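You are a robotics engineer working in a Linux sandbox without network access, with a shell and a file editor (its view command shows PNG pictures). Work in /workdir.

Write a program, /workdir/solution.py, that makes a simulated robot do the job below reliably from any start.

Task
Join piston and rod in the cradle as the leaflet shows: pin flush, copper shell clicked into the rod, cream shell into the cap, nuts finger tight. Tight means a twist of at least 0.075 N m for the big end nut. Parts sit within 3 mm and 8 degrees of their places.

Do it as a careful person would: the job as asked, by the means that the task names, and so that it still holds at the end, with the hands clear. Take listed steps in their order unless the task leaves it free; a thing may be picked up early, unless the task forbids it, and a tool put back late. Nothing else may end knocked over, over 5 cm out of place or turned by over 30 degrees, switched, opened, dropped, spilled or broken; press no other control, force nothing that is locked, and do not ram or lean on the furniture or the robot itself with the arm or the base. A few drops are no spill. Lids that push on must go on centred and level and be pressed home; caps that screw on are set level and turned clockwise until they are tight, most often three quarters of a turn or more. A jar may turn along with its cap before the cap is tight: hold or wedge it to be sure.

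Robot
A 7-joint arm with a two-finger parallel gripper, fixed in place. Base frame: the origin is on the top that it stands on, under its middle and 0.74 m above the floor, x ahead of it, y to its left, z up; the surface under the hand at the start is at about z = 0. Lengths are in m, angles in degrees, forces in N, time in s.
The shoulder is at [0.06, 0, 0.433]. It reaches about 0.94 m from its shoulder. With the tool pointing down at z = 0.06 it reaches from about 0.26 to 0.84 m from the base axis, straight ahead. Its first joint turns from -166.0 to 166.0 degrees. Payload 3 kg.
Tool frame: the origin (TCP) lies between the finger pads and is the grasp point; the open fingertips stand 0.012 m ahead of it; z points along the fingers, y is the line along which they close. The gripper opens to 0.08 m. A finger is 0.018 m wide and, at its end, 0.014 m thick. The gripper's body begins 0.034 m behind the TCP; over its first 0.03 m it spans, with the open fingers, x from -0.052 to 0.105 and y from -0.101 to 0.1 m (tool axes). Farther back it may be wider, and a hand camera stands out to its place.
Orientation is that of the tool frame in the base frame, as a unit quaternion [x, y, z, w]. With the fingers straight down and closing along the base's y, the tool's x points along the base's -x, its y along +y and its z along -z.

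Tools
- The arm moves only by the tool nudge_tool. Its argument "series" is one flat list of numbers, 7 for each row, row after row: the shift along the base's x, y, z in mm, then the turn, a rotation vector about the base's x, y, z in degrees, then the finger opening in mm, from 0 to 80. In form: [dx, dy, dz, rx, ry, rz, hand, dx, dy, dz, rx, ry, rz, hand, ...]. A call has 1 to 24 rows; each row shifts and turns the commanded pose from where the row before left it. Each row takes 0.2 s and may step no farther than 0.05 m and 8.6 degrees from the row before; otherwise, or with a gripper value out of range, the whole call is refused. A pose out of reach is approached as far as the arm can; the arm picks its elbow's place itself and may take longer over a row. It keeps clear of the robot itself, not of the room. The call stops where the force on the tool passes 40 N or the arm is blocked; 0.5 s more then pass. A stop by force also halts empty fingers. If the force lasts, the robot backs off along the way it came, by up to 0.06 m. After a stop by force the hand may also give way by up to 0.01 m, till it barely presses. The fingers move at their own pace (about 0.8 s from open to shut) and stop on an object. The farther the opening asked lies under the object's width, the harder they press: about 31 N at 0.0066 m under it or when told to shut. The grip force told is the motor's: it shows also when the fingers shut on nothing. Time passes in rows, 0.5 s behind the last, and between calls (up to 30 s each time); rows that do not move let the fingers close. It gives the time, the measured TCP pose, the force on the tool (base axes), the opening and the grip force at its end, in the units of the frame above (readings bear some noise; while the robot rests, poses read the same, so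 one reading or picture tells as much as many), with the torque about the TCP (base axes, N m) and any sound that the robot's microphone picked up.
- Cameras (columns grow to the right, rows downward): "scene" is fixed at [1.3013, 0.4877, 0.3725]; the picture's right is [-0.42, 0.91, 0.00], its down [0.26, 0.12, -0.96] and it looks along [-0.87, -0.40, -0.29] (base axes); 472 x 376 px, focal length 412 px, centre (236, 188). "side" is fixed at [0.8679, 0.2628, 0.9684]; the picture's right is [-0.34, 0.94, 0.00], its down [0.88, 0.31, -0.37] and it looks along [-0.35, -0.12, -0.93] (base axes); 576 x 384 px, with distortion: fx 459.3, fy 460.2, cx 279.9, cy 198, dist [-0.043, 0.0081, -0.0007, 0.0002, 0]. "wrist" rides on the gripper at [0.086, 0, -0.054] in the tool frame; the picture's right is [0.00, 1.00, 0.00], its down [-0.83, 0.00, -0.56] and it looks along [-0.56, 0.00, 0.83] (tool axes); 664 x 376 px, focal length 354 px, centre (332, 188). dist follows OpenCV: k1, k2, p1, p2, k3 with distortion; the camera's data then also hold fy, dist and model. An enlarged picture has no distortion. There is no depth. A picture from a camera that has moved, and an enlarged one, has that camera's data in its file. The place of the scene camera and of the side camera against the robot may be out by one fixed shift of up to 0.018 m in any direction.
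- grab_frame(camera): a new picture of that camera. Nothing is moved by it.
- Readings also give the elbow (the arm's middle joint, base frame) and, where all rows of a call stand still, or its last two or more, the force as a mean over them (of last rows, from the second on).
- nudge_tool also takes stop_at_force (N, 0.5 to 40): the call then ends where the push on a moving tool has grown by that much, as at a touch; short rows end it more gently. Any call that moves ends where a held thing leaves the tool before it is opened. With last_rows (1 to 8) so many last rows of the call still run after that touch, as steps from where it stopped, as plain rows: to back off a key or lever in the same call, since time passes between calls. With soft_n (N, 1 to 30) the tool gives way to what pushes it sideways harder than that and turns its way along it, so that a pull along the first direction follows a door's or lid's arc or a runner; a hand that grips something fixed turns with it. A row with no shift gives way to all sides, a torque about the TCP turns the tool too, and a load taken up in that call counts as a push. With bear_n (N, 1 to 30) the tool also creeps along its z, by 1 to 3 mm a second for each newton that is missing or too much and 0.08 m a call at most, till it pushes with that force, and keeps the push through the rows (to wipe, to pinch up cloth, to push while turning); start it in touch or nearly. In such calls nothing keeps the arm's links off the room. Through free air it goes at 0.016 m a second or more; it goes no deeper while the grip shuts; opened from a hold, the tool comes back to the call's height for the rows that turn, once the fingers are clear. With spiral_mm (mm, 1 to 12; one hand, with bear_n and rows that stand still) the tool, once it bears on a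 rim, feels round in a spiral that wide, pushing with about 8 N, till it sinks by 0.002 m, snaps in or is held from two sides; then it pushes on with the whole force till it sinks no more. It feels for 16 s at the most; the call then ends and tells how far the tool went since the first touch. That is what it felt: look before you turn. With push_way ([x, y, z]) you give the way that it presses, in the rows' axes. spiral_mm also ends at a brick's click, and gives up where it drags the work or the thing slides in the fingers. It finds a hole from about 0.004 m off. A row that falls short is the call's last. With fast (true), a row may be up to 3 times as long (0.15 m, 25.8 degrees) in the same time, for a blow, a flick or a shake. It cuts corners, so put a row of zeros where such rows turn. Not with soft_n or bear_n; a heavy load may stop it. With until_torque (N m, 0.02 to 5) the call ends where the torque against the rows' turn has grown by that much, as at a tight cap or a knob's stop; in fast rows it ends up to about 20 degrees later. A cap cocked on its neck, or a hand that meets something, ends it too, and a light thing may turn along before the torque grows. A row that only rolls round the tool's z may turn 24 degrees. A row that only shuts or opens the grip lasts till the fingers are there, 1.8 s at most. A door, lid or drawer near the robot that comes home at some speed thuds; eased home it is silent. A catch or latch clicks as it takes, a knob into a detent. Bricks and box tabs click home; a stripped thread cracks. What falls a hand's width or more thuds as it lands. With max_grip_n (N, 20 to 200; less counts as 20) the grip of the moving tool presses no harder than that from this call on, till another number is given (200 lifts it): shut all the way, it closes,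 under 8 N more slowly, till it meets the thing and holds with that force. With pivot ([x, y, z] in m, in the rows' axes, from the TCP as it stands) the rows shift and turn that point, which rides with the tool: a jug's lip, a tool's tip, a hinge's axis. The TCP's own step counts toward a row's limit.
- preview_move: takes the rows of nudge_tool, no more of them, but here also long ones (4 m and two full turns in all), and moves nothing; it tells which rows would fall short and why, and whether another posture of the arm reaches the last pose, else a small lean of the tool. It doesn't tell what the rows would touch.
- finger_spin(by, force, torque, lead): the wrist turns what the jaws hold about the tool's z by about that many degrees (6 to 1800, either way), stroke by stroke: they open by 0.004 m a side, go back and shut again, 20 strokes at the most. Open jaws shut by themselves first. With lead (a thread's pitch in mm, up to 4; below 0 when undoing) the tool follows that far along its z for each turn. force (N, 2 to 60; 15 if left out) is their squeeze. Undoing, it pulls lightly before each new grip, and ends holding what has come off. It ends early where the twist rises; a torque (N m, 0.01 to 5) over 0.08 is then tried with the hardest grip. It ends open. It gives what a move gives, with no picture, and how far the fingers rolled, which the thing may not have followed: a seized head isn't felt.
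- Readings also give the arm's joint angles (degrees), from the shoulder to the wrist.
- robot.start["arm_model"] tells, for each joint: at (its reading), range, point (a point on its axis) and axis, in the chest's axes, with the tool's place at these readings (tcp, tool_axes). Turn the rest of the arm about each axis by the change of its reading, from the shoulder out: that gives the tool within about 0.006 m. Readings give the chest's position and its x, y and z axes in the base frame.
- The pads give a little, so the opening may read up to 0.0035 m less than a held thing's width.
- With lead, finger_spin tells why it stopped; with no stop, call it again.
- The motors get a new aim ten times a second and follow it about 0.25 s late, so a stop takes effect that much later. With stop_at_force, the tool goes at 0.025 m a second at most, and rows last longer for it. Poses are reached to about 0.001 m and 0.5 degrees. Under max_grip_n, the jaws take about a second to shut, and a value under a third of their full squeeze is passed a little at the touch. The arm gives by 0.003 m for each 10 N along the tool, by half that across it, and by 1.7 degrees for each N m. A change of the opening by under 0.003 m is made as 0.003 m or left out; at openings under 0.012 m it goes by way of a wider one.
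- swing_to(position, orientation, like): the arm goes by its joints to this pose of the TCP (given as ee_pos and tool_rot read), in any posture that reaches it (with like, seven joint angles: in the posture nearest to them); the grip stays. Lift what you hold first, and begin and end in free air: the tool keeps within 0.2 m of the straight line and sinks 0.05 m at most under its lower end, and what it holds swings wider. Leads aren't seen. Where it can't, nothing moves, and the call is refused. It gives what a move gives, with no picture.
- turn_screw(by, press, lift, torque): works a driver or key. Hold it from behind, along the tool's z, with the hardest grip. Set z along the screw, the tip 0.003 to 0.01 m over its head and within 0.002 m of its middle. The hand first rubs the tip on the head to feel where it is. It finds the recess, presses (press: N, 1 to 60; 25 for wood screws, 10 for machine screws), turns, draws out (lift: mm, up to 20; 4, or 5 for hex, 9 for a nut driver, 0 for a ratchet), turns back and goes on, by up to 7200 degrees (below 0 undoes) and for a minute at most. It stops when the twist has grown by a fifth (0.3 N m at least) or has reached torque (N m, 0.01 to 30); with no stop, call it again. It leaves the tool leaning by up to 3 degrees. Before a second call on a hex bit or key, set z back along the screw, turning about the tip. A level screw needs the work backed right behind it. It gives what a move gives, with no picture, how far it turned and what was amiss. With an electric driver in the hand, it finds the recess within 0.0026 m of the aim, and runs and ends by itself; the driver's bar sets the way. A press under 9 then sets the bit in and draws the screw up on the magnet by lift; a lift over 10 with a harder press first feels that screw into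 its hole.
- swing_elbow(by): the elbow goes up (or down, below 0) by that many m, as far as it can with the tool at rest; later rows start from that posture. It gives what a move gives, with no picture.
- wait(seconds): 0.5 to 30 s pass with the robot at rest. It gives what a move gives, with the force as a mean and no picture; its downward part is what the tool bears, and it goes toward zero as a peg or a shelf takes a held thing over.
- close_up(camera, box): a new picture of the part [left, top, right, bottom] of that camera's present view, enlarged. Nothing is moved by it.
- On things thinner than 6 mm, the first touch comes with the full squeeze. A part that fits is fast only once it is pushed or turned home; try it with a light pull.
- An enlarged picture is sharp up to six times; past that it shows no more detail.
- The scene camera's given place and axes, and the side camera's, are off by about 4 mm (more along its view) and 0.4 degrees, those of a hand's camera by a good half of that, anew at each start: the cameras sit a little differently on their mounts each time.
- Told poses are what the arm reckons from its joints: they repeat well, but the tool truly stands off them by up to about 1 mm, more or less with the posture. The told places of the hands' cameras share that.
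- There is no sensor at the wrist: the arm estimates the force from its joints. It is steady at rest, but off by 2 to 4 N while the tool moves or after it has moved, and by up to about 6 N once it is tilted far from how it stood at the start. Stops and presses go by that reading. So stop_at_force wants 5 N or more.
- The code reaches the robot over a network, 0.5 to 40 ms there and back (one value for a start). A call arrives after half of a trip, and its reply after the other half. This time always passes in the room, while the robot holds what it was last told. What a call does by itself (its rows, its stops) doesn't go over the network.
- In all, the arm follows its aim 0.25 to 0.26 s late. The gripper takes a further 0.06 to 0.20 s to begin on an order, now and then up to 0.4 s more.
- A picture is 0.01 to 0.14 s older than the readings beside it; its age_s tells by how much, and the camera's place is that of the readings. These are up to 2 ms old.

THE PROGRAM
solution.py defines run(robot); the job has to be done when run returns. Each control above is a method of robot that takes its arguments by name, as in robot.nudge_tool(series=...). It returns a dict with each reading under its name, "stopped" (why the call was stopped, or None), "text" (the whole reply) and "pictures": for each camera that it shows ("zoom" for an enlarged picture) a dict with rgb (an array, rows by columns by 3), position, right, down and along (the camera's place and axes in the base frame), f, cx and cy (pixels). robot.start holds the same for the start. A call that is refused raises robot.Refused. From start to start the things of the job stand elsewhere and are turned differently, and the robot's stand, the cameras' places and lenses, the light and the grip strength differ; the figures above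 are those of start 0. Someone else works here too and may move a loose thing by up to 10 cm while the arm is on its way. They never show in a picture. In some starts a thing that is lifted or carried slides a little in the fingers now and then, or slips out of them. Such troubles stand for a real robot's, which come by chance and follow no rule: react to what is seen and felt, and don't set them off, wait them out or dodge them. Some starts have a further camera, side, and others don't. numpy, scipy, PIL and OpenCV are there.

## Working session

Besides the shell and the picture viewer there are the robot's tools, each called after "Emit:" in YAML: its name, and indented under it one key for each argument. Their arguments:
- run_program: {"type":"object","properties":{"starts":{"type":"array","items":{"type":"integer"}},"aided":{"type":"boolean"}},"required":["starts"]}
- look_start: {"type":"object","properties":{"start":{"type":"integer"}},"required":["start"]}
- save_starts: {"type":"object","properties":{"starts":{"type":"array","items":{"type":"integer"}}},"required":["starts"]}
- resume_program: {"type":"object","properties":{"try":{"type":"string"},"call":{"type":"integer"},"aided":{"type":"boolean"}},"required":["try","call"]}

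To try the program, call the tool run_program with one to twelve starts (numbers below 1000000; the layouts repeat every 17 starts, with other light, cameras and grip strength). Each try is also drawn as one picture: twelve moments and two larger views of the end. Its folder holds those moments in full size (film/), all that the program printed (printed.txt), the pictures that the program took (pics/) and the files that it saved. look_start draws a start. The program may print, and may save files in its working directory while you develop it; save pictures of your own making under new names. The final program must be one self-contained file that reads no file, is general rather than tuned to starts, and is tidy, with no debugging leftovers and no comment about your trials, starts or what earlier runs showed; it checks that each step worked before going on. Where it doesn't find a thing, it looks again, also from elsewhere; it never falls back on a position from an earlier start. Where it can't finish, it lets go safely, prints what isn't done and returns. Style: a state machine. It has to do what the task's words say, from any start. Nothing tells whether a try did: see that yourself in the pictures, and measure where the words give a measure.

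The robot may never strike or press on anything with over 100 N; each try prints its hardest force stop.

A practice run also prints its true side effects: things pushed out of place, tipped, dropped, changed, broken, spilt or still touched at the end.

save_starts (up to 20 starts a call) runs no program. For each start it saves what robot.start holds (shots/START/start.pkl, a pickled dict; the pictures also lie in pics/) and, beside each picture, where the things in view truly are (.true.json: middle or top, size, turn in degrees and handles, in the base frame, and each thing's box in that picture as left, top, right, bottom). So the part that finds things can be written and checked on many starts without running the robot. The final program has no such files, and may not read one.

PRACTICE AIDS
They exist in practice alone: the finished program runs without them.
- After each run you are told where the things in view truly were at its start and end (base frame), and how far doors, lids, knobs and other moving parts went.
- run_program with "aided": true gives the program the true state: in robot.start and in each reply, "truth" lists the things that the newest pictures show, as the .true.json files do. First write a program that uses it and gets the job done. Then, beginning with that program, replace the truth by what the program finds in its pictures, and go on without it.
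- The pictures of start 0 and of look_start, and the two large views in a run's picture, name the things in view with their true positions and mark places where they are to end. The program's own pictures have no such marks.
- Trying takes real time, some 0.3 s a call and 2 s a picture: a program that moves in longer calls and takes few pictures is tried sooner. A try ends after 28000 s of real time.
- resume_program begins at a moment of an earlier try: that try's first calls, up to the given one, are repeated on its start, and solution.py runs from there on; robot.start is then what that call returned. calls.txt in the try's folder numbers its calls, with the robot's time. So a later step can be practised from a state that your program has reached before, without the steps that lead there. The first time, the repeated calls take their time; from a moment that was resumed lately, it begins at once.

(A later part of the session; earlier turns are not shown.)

Emit:
run_program:
  starts: [1136,1137,1138,1224,1225,1226,1227,1228]

```text
start 1136: the program ran to its end; ended at 1402 s after 782 calls; force stops 0; side effects: none; picture: runs/066_start1136/film.png
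truly, at the start (base frame, m): slipper piston middle [0.277, 0.241, 0.036], turned 45.0 degrees; forged rod middle [0.309, 0.104, 0.022], turned -52.0 degrees; bright piston pin middle [0.534, 0.485, 0.02], turned -42.0 degrees; big end cap middle [0.686, 0.507, 0.015], turned -167.0 degrees; copper rod shell middle [0.457, 0.125, 0.011], turned 102.0 degrees; cream cap shell middle [0.41, 0.176, 0.023], turned -178.0 degrees; big end nut middle [0.538, 0.21, 0.007], turned 69.0 degrees; big end nut middle [0.616, 0.265, 0.007], turned -103.0 degrees; piston cradle middle [0.378, 0.315, 0.089], turned 45.0 degrees; piston job board middle [0.392, 0.301, 0.012], turned 45.0 degrees
truly, at the end (base frame, m): slipper piston middle [0.378, 0.314, 0.069], turned 44.0 degrees; forged rod middle [0.373, 0.32, 0.132], turned -136.0 degrees; bright piston pin middle [0.378, 0.314, 0.071], turned 134.0 degrees; big end cap middle [0.367, 0.325, 0.19], turned -136.0 degrees; copper rod shell middle [0.37, 0.323, 0.164], turned 42.0 degrees; cream cap shell middle [0.367, 0.325, 0.186], turned -136.0 degrees; big end nut middle [0.387, 0.305, 0.205], turned -62.0 degrees; big end nut middle [0.346, 0.347, 0.198], turned -122.0 degrees; piston cradle middle [0.378, 0.315, 0.089], turned 45.0 degrees
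Piston and rod are joined.

start 1137: the program ran to its end; ended at 1353 s after 727 calls; force stops 0; side effects: none; picture: runs/066_start1137/film.png
truly, at the start (base frame, m): slipper piston middle [0.362, 0.239, 0.036], turned -12.0 degrees; forged rod middle [0.202, 0.139, 0.022], turned -65.0 degrees; bright piston pin middle [0.428, 0.52, 0.02], turned -42.0 degrees; big end cap middle [0.358, 0.45, 0.027], turned 128.0 degrees; copper rod shell middle [0.604, 0.513, 0.011], turned -10.0 degrees; cream cap shell middle [0.445, 0.303, 0.023], turned 27.0 degrees; big end nut middle [0.634, 0.424, 0.007], turned 142.0 degrees; big end nut middle [0.345, 0.499, 0.019], turned 46.0 degrees; piston cradle middle [0.272, 0.35, 0.089], turned 45.0 degrees; piston job board middle [0.286, 0.336, 0.012], turned 45.0 degrees; piston leaflet middle [0.069, 0.553, 0.133], turned 50.0 degrees
truly, at the end (base frame, m): slipper piston middle [0.272, 0.35, 0.069], turned -136.0 degrees; forged rod middle [0.267, 0.355, 0.132], turned -136.0 degrees; bright piston pin middle [0.273, 0.35, 0.071], turned 134.0 degrees; big end cap middle [0.261, 0.361, 0.19], turned 44.0 degrees; copper rod shell middle [0.264, 0.358, 0.164], turned 44.0 degrees; cream cap shell middle [0.262, 0.361, 0.186], turned 44.0 degrees; big end nut middle [0.281, 0.34, 0.205], turned 120.0 degrees; big end nut middle [0.24, 0.383, 0.198], turned 0.0 degrees; piston cradle middle [0.272, 0.35, 0.089], turned 45.0 degrees
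Piston and rod are joined.

start 1138: the program ran to its end; ended at 1683 s after 1005 calls; force stops 0; side effects: none; picture: runs/066_start1138/film.png
truly, at the start (base frame, m): slipper piston middle [0.201, 0.211, 0.036], turned 67.0 degrees; forged rod middle [0.273, 0.068, 0.022], turned -57.0 degrees; bright piston pin middle [0.499, 0.449, 0.02], turned -42.0 degrees; big end cap middle [0.511, 0.243, 0.027], turned 36.0 degrees; copper rod shell middle [0.477, 0.209, 0.023], turned 13.0 degrees; cream cap shell middle [0.512, 0.331, 0.023], turned 85.0 degrees; big end nut middle [0.58, 0.545, 0.007], turned 18.0 degrees; big end nut middle [0.321, 0.407, 0.019], turned -71.0 degrees; piston leaflet middle [0.157, 0.555, 0.133], turned 51.0 degrees; piston cradle middle [0.343, 0.279, 0.089], turned 45.0 degrees; piston job board middle [0.357, 0.265, 0.012], turned 45.0 degrees
truly, at the end (base frame, m): slipper piston middle [0.343, 0.279, 0.069], turned 45.0 degrees; forged rod middle [0.338, 0.284, 0.132], turned -136.0 degrees; bright piston pin middle [0.343, 0.279, 0.071], turned 134.0 degrees; big end cap middle [0.332, 0.29, 0.19], turned 44.0 degrees; copper rod shell middle [0.335, 0.287, 0.164], turned 44.0 degrees; cream cap shell middle [0.332, 0.29, 0.186], turned 44.0 degrees; big end nut middle [0.352, 0.27, 0.205], turned -122.0 degrees; big end nut middle [0.311, 0.312, 0.197], turned 61.0 degrees; piston cradle middle [0.343, 0.279, 0.089], turned 45.0 degrees
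Setback: the rod has slipped out of the fingers.
Setback: the rod has slipped out of the fingers.
Setback: the second nut has slipped out of the fingers.
Piston and rod are joined.

start 1224: the program ran to its end; ended at 1513 s after 845 calls; force stops 0; side effects: none; picture: runs/066_start1224/film.png
truly, at the start (base frame, m): slipper piston middle [0.349, 0.077, 0.036], turned -10.0 degrees; forged rod middle [0.379, -0.038, 0.022], turned -53.0 degrees; bright piston pin middle [0.604, 0.343, 0.02], turned -41.0 degrees; big end cap middle [0.53, 0.027, 0.027], turned 96.0 degrees; copper rod shell middle [0.49, 0.364, 0.023], turned -9.0 degrees; cream cap shell middle [0.545, 0.277, 0.023], turned -100.0 degrees; big end nut middle [0.648, 0.088, 0.007], turned -86.0 degrees; big end nut middle [0.757, 0.368, 0.007], turned -45.0 degrees; piston cradle middle [0.449, 0.173, 0.089], turned 45.0 degrees; piston job board middle [0.463, 0.159, 0.012], turned 45.0 degrees; piston leaflet middle [0.296, 0.468, 0.133], turned 43.0 degrees
truly, at the end (base frame, m): slipper piston middle [0.449, 0.173, 0.069], turned 44.0 degrees; forged rod middle [0.444, 0.178, 0.132], turned 44.0 degrees; bright piston pin middle [0.449, 0.173, 0.071], turned 134.0 degrees; big end cap middle [0.438, 0.184, 0.19], turned -136.0 degrees; copper rod shell middle [0.441, 0.181, 0.164], turned 44.0 degrees; cream cap shell middle [0.438, 0.184, 0.186], turned -136.0 degrees; big end nut middle [0.417, 0.206, 0.197], turned -123.0 degrees; big end nut middle [0.458, 0.164, 0.205], turned -3.0 degrees; piston cradle middle [0.449, 0.173, 0.089], turned 45.0 degrees
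Setback: the second nut is not where it seemed to be.
Piston and rod are joined.

start 1225: the program ran to its end; ended at 1438 s after 802 calls; force stops 0; side effects: none; picture: runs/066_start1225/film.png
truly, at the start (base frame, m): slipper piston middle [0.181, 0.305, 0.036], turned -27.0 degrees; forged rod middle [0.273, 0.139, 0.022], turned -54.0 degrees; bright piston pin middle [0.499, 0.52, 0.02], turned -43.0 degrees; big end cap middle [0.457, 0.483, 0.027], turned 38.0 degrees; copper rod shell middle [0.562, 0.307, 0.011], turned 152.0 degrees; cream cap shell middle [0.426, 0.438, 0.023], turned 79.0 degrees; big end nut middle [0.489, 0.346, 0.019], turned 69.0 degrees; big end nut middle [0.715, 0.483, 0.007], turned -142.0 degrees; piston leaflet middle [0.197, 0.624, 0.133], turned 56.0 degrees; piston cradle middle [0.343, 0.35, 0.089], turned 45.0 degrees
truly, at the end (base frame, m): slipper piston middle [0.343, 0.35, 0.069], turned -136.0 degrees; forged rod middle [0.338, 0.355, 0.132], turned -136.0 degrees; bright piston pin middle [0.343, 0.35, 0.071], turned -46.0 degrees; big end cap middle [0.332, 0.361, 0.19], turned 44.0 degrees; copper rod shell middle [0.335, 0.358, 0.164], turned -136.0 degrees; cream cap shell middle [0.332, 0.36, 0.186], turned 45.0 degrees; big end nut middle [0.352, 0.34, 0.205], turned -120.0 degrees; big end nut middle [0.311, 0.383, 0.198], turned -66.0 degrees; piston cradle middle [0.343, 0.35, 0.089], turned 45.0 degrees
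Setback: the piston is not where it seemed to be.
Piston and rod are joined.

start 1226: the program ran to its end; ended at 1235 s after 674 calls; force stops 0; side effects: none; picture: runs/066_start1226/film.png
truly, at the start (base frame, m): slipper piston middle [0.314, 0.18, 0.036], turned 161.0 degrees; forged rod middle [0.379, 0.033, 0.022], turned -54.0 degrees; bright piston pin middle [0.604, 0.414, 0.02], turned -42.0 degrees; big end cap middle [0.546, 0.16, 0.027], turned 88.0 degrees; copper rod shell middle [0.525, 0.401, 0.023], turned -59.0 degrees; cream cap shell middle [0.625, 0.208, 0.023], turned -143.0 degrees; big end nut middle [0.633, 0.543, 0.007], turned 97.0 degrees; big end nut middle [0.601, 0.311, 0.019], turned -44.0 degrees; piston leaflet middle [0.179, 0.432, 0.133], turned 38.0 degrees; piston cradle middle [0.449, 0.244, 0.089], turned 45.0 degrees; piston job board middle [0.463, 0.23, 0.012], turned 45.0 degrees
truly, at the end (base frame, m): slipper piston middle [0.449, 0.244, 0.069], turned -136.0 degrees; forged rod middle [0.444, 0.249, 0.132], turned -136.0 degrees; bright piston pin middle [0.449, 0.243, 0.071], turned 134.0 degrees; big end cap middle [0.438, 0.255, 0.19], turned -136.0 degrees; copper rod shell middle [0.441, 0.252, 0.164], turned 44.0 degrees; cream cap shell middle [0.438, 0.254, 0.186], turned 44.0 degrees; big end nut middle [0.458, 0.234, 0.205], turned 118.0 degrees; big end nut middle [0.417, 0.277, 0.198], turned -121.0 degrees; piston cradle middle [0.449, 0.244, 0.089], turned 45.0 degrees
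Piston and rod are joined.

start 1227: the program ran to its end; ended at 1484 s after 830 calls; force stops 0; side effects: none; picture: runs/066_start1227/film.png
truly, at the start (base frame, m): slipper piston middle [0.219, 0.31, 0.036], turned 179.0 degrees; forged rod middle [0.345, 0.241, 0.022], turned -9.0 degrees; bright piston pin middle [0.235, 0.67, 0.02], turned 2.0 degrees; big end cap middle [0.434, 0.58, 0.017], turned -51.0 degrees; copper rod shell middle [0.149, 0.565, 0.023], turned 1.0 degrees; cream cap shell middle [0.349, 0.599, 0.023], turned 28.0 degrees; big end nut middle [0.217, 0.57, 0.019], turned 40.0 degrees; big end nut middle [0.435, 0.432, 0.007], turned 175.0 degrees; piston leaflet middle [-0.088, 0.463, 0.133], turned 95.0 degrees
truly, at the end (base frame, m): slipper piston middle [0.246, 0.44, 0.069], turned -91.0 degrees; forged rod middle [0.238, 0.44, 0.132], turned 89.0 degrees; bright piston pin middle [0.246, 0.44, 0.071], turned 179.0 degrees; big end cap middle [0.23, 0.44, 0.19], turned 89.0 degrees; copper rod shell middle [0.234, 0.44, 0.164], turned -92.0 degrees; cream cap shell middle [0.23, 0.44, 0.186], turned -91.0 degrees; big end nut middle [0.2, 0.44, 0.198], turned -18.0 degrees; big end nut middle [0.258, 0.439, 0.205], turned 99.0 degrees; piston cradle middle [0.245, 0.44, 0.089], turned 90.0 degrees
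Piston and rod are joined.

start 1228: the program ran to its end; ended at 1515 s after 906 calls; force stops 0; side effects: none; picture: runs/066_start1228/film.png
truly, at the start (base frame, m): slipper piston middle [0.262, 0.134, 0.036], turned 45.0 degrees; forged rod middle [0.344, 0.068, 0.022], turned -52.0 degrees; bright piston pin middle [0.569, 0.449, 0.02], turned -42.0 degrees; big end cap middle [0.445, 0.419, 0.027], turned -160.0 degrees; copper rod shell middle [0.591, 0.276, 0.023], turned -63.0 degrees; cream cap shell middle [0.465, 0.108, 0.023], turned 58.0 degrees; big end nut middle [0.57, 0.155, 0.007], turned 156.0 degrees; big end nut middle [0.515, 0.418, 0.019], turned -18.0 degrees; piston leaflet middle [0.227, 0.453, 0.133], turned 46.0 degrees; piston cradle middle [0.414, 0.279, 0.089], turned 45.0 degrees; piston job board middle [0.428, 0.265, 0.012], turned 45.0 degrees
truly, at the end (base frame, m): slipper piston middle [0.414, 0.279, 0.069], turned 45.0 degrees; forged rod middle [0.408, 0.284, 0.132], turned -136.0 degrees; bright piston pin middle [0.414, 0.279, 0.071], turned 134.0 degrees; big end cap middle [0.403, 0.29, 0.19], turned -136.0 degrees; copper rod shell middle [0.405, 0.287, 0.164], turned 44.0 degrees; cream cap shell middle [0.403, 0.29, 0.186], turned 45.0 degrees; big end nut middle [0.422, 0.27, 0.205], turned 56.0 degrees; big end nut middle [0.382, 0.312, 0.198], turned -61.0 degrees; piston cradle middle [0.413, 0.279, 0.089], turned 45.0 degrees
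Setback: the second nut has slipped out of the fingers.
Setback: the second nut has slipped out of the fingers.
Piston and rod are joined.
```

```bash
cd /workdir; md5sum solution.py dev/final_066.py; ls runs | tail -9
```

```text
fd5a11b9e0cc78655401786302d796a1  solution.py
fd5a11b9e0cc78655401786302d796a1  dev/final_066.py
065_start1134
066_start1136
066_start1137
066_start1138
066_start1224
066_start1225
066_start1226
066_start1227
066_start1228
```

View /workdir/runs/066_start1138/film.png

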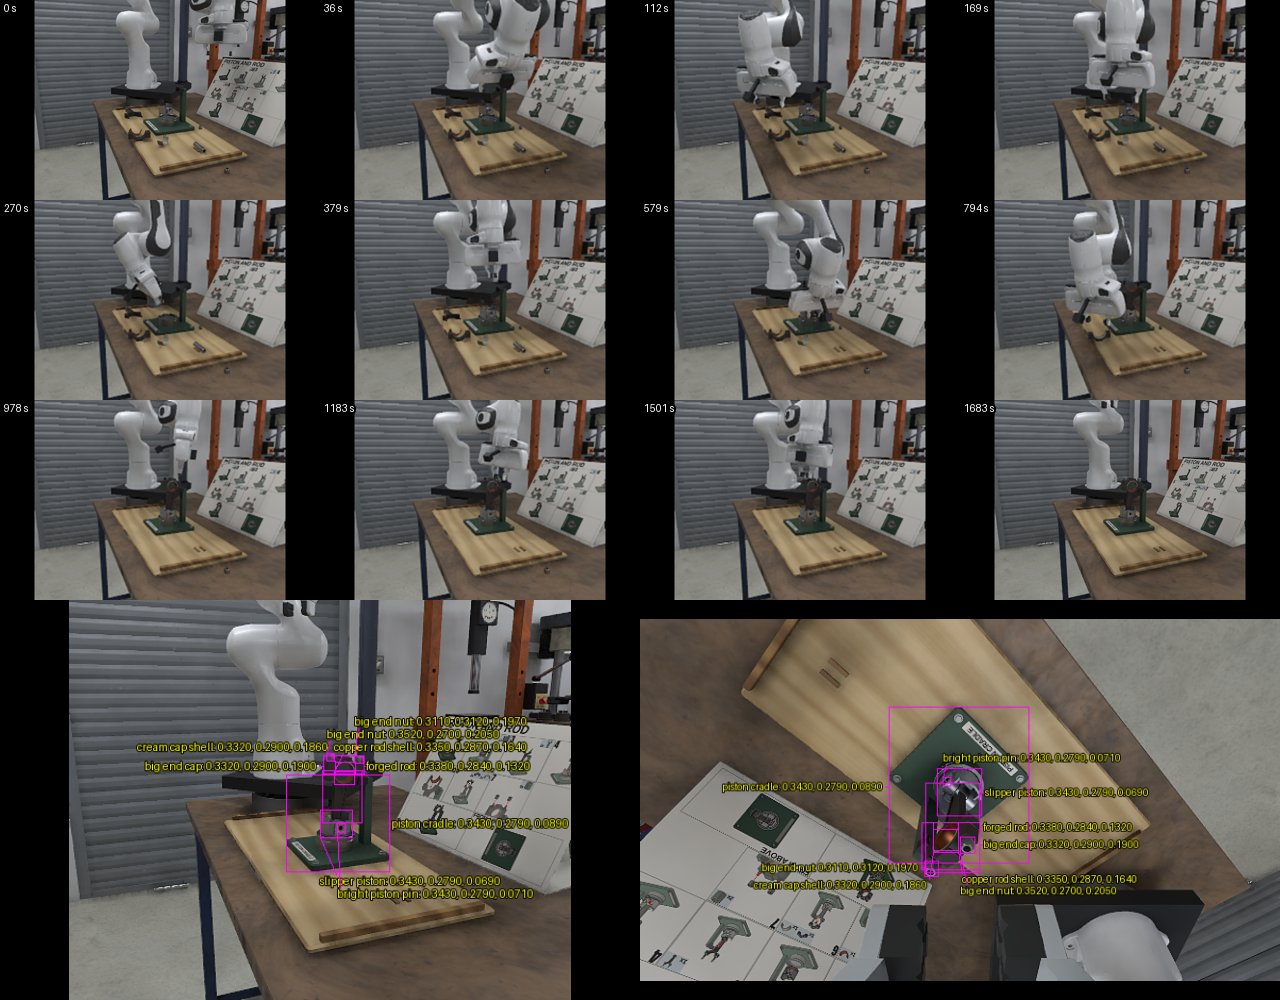

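Emit:
run_program:
  starts: [1229,1236]

```text
start 1229: the program ran to its end; ended at 728 s after 428 calls; force stops 0; side effects: none; picture: runs/067_start1229/film.png
truly, at the start (base frame, m): slipper piston middle [0.283, 0.06, 0.036], turned 4.0 degrees; forged rod middle [0.241, -0.095, 0.022], turned -99.0 degrees; bright piston pin middle [0.67, 0.015, 0.02], turned -88.0 degrees; big end cap middle [0.511, -0.122, 0.027], turned -46.0 degrees; copper rod shell middle [0.324, -0.187, 0.01], turned -85.0 degrees; cream cap shell middle [0.591, -0.175, 0.017], turned -153.0 degrees; big end nut middle [0.781, 0.124, 0.007], turned 92.0 degrees; big end nut middle [0.455, -0.196, 0.007], turned -152.0 degrees; piston cradle middle [0.44, 0.005, 0.089], turned 0.0 degrees; piston job board middle [0.44, -0.015, 0.012], turned 0.0 degrees
truly, at the end (base frame, m): slipper piston middle [0.181, 0.03, 0.043], turned 155.0 degrees; forged rod middle [0.241, -0.095, 0.022], turned -97.0 degrees; bright piston pin middle [0.67, 0.015, 0.02], turned -89.0 degrees; big end cap middle [0.511, -0.122, 0.027], turned -46.0 degrees; copper rod shell middle [0.324, -0.187, 0.01], turned -85.0 degrees; cream cap shell middle [0.591, -0.175, 0.017], turned -153.0 degrees; big end nut middle [0.781, 0.124, 0.007], turned 92.0 degrees; big end nut middle [0.455, -0.196, 0.007], turned -152.0 degrees
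Setback: the piston has slipped out of the fingers.
Setback: the piston cannot be got at.
Setback: the piston cannot be got at.
Setback: the piston cannot be got at.
Setback: the piston cannot be got at.
Setback: the piston cannot be got at.
Setback: the piston cannot be got at.
Setback: the piston cannot be got at.
Setback: the piston cannot be got at.
Setback: the piston cannot be got at.
Setback: the piston cannot be got at.
Setback: the piston cannot be got at.
Not fitted: piston, rod, pin, copper shell, cream shell, cap, first nut, second nut.

start 1236: the program ran to its end; ended at 1717 s after 1038 calls; force stops 0; side effects: none; picture: runs/067_start1236/film.png
truly, at the start (base frame, m): slipper piston middle [0.303, 0.177, 0.036], turned -63.0 degrees; forged rod middle [0.344, 0.068, 0.022], turned -52.0 degrees; bright piston pin middle [0.569, 0.449, 0.02], turned -41.0 degrees; big end cap middle [0.501, 0.072, 0.015], turned -44.0 degrees; copper rod shell middle [0.486, 0.148, 0.023], turned -59.0 degrees; cream cap shell middle [0.599, 0.231, 0.023], turned 44.0 degrees; big end nut middle [0.738, 0.458, 0.007], turned 135.0 degrees; big end nut middle [0.615, 0.551, 0.007], turned 171.0 degrees; piston leaflet middle [0.212, 0.501, 0.133], turned 53.0 degrees; piston cradle middle [0.414, 0.279, 0.089], turned 45.0 degrees
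truly, at the end (base frame, m): slipper piston middle [0.414, 0.279, 0.069], turned 44.0 degrees; forged rod middle [0.408, 0.284, 0.132], turned -136.0 degrees; bright piston pin middle [0.413, 0.278, 0.071], turned -46.0 degrees; big end cap middle [0.403, 0.29, 0.19], turned 44.0 degrees; copper rod shell middle [0.405, 0.287, 0.164], turned -136.0 degrees; cream cap shell middle [0.403, 0.29, 0.186], turned 44.0 degrees; big end nut middle [0.422, 0.269, 0.205], turned -122.0 degrees; big end nut middle [0.382, 0.312, 0.198], turned 179.0 degrees; piston cradle middle [0.414, 0.279, 0.089], turned 45.0 degrees
Setback: the cap has slipped out of the fingers.
Setback: the first nut has slipped out of the fingers.
Setback: the stud of the second nut is not where it was.
Piston and rod are joined.
```

```bash
cd /workdir; md5sum solution.py dev/final_066.py
```

```text
fd5a11b9e0cc78655401786302d796a1  solution.py
fd5a11b9e0cc78655401786302d796a1  dev/final_066.py
```

View /workdir/runs/067_start1229/film.png

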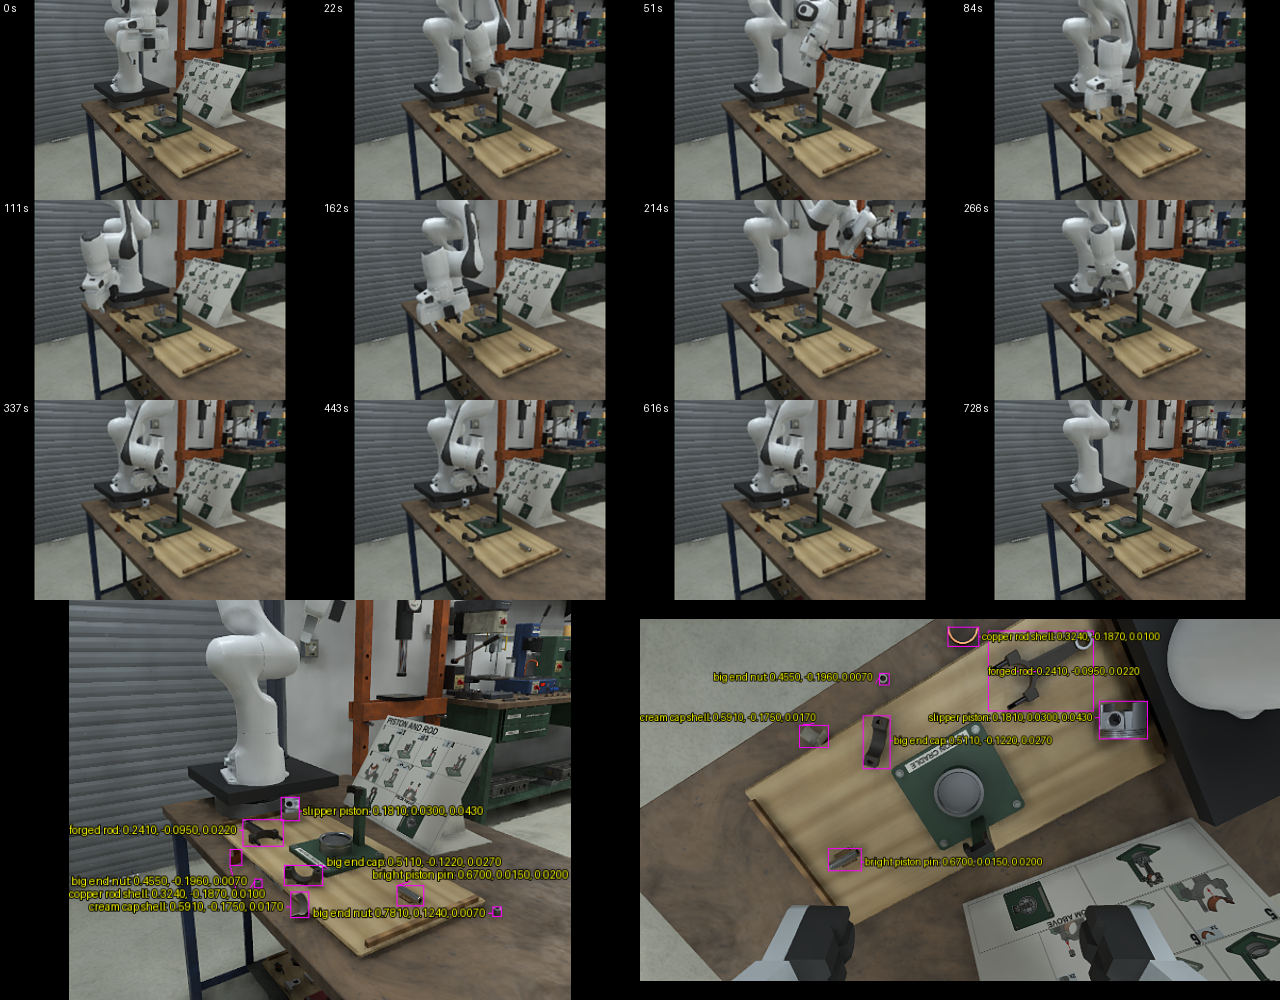

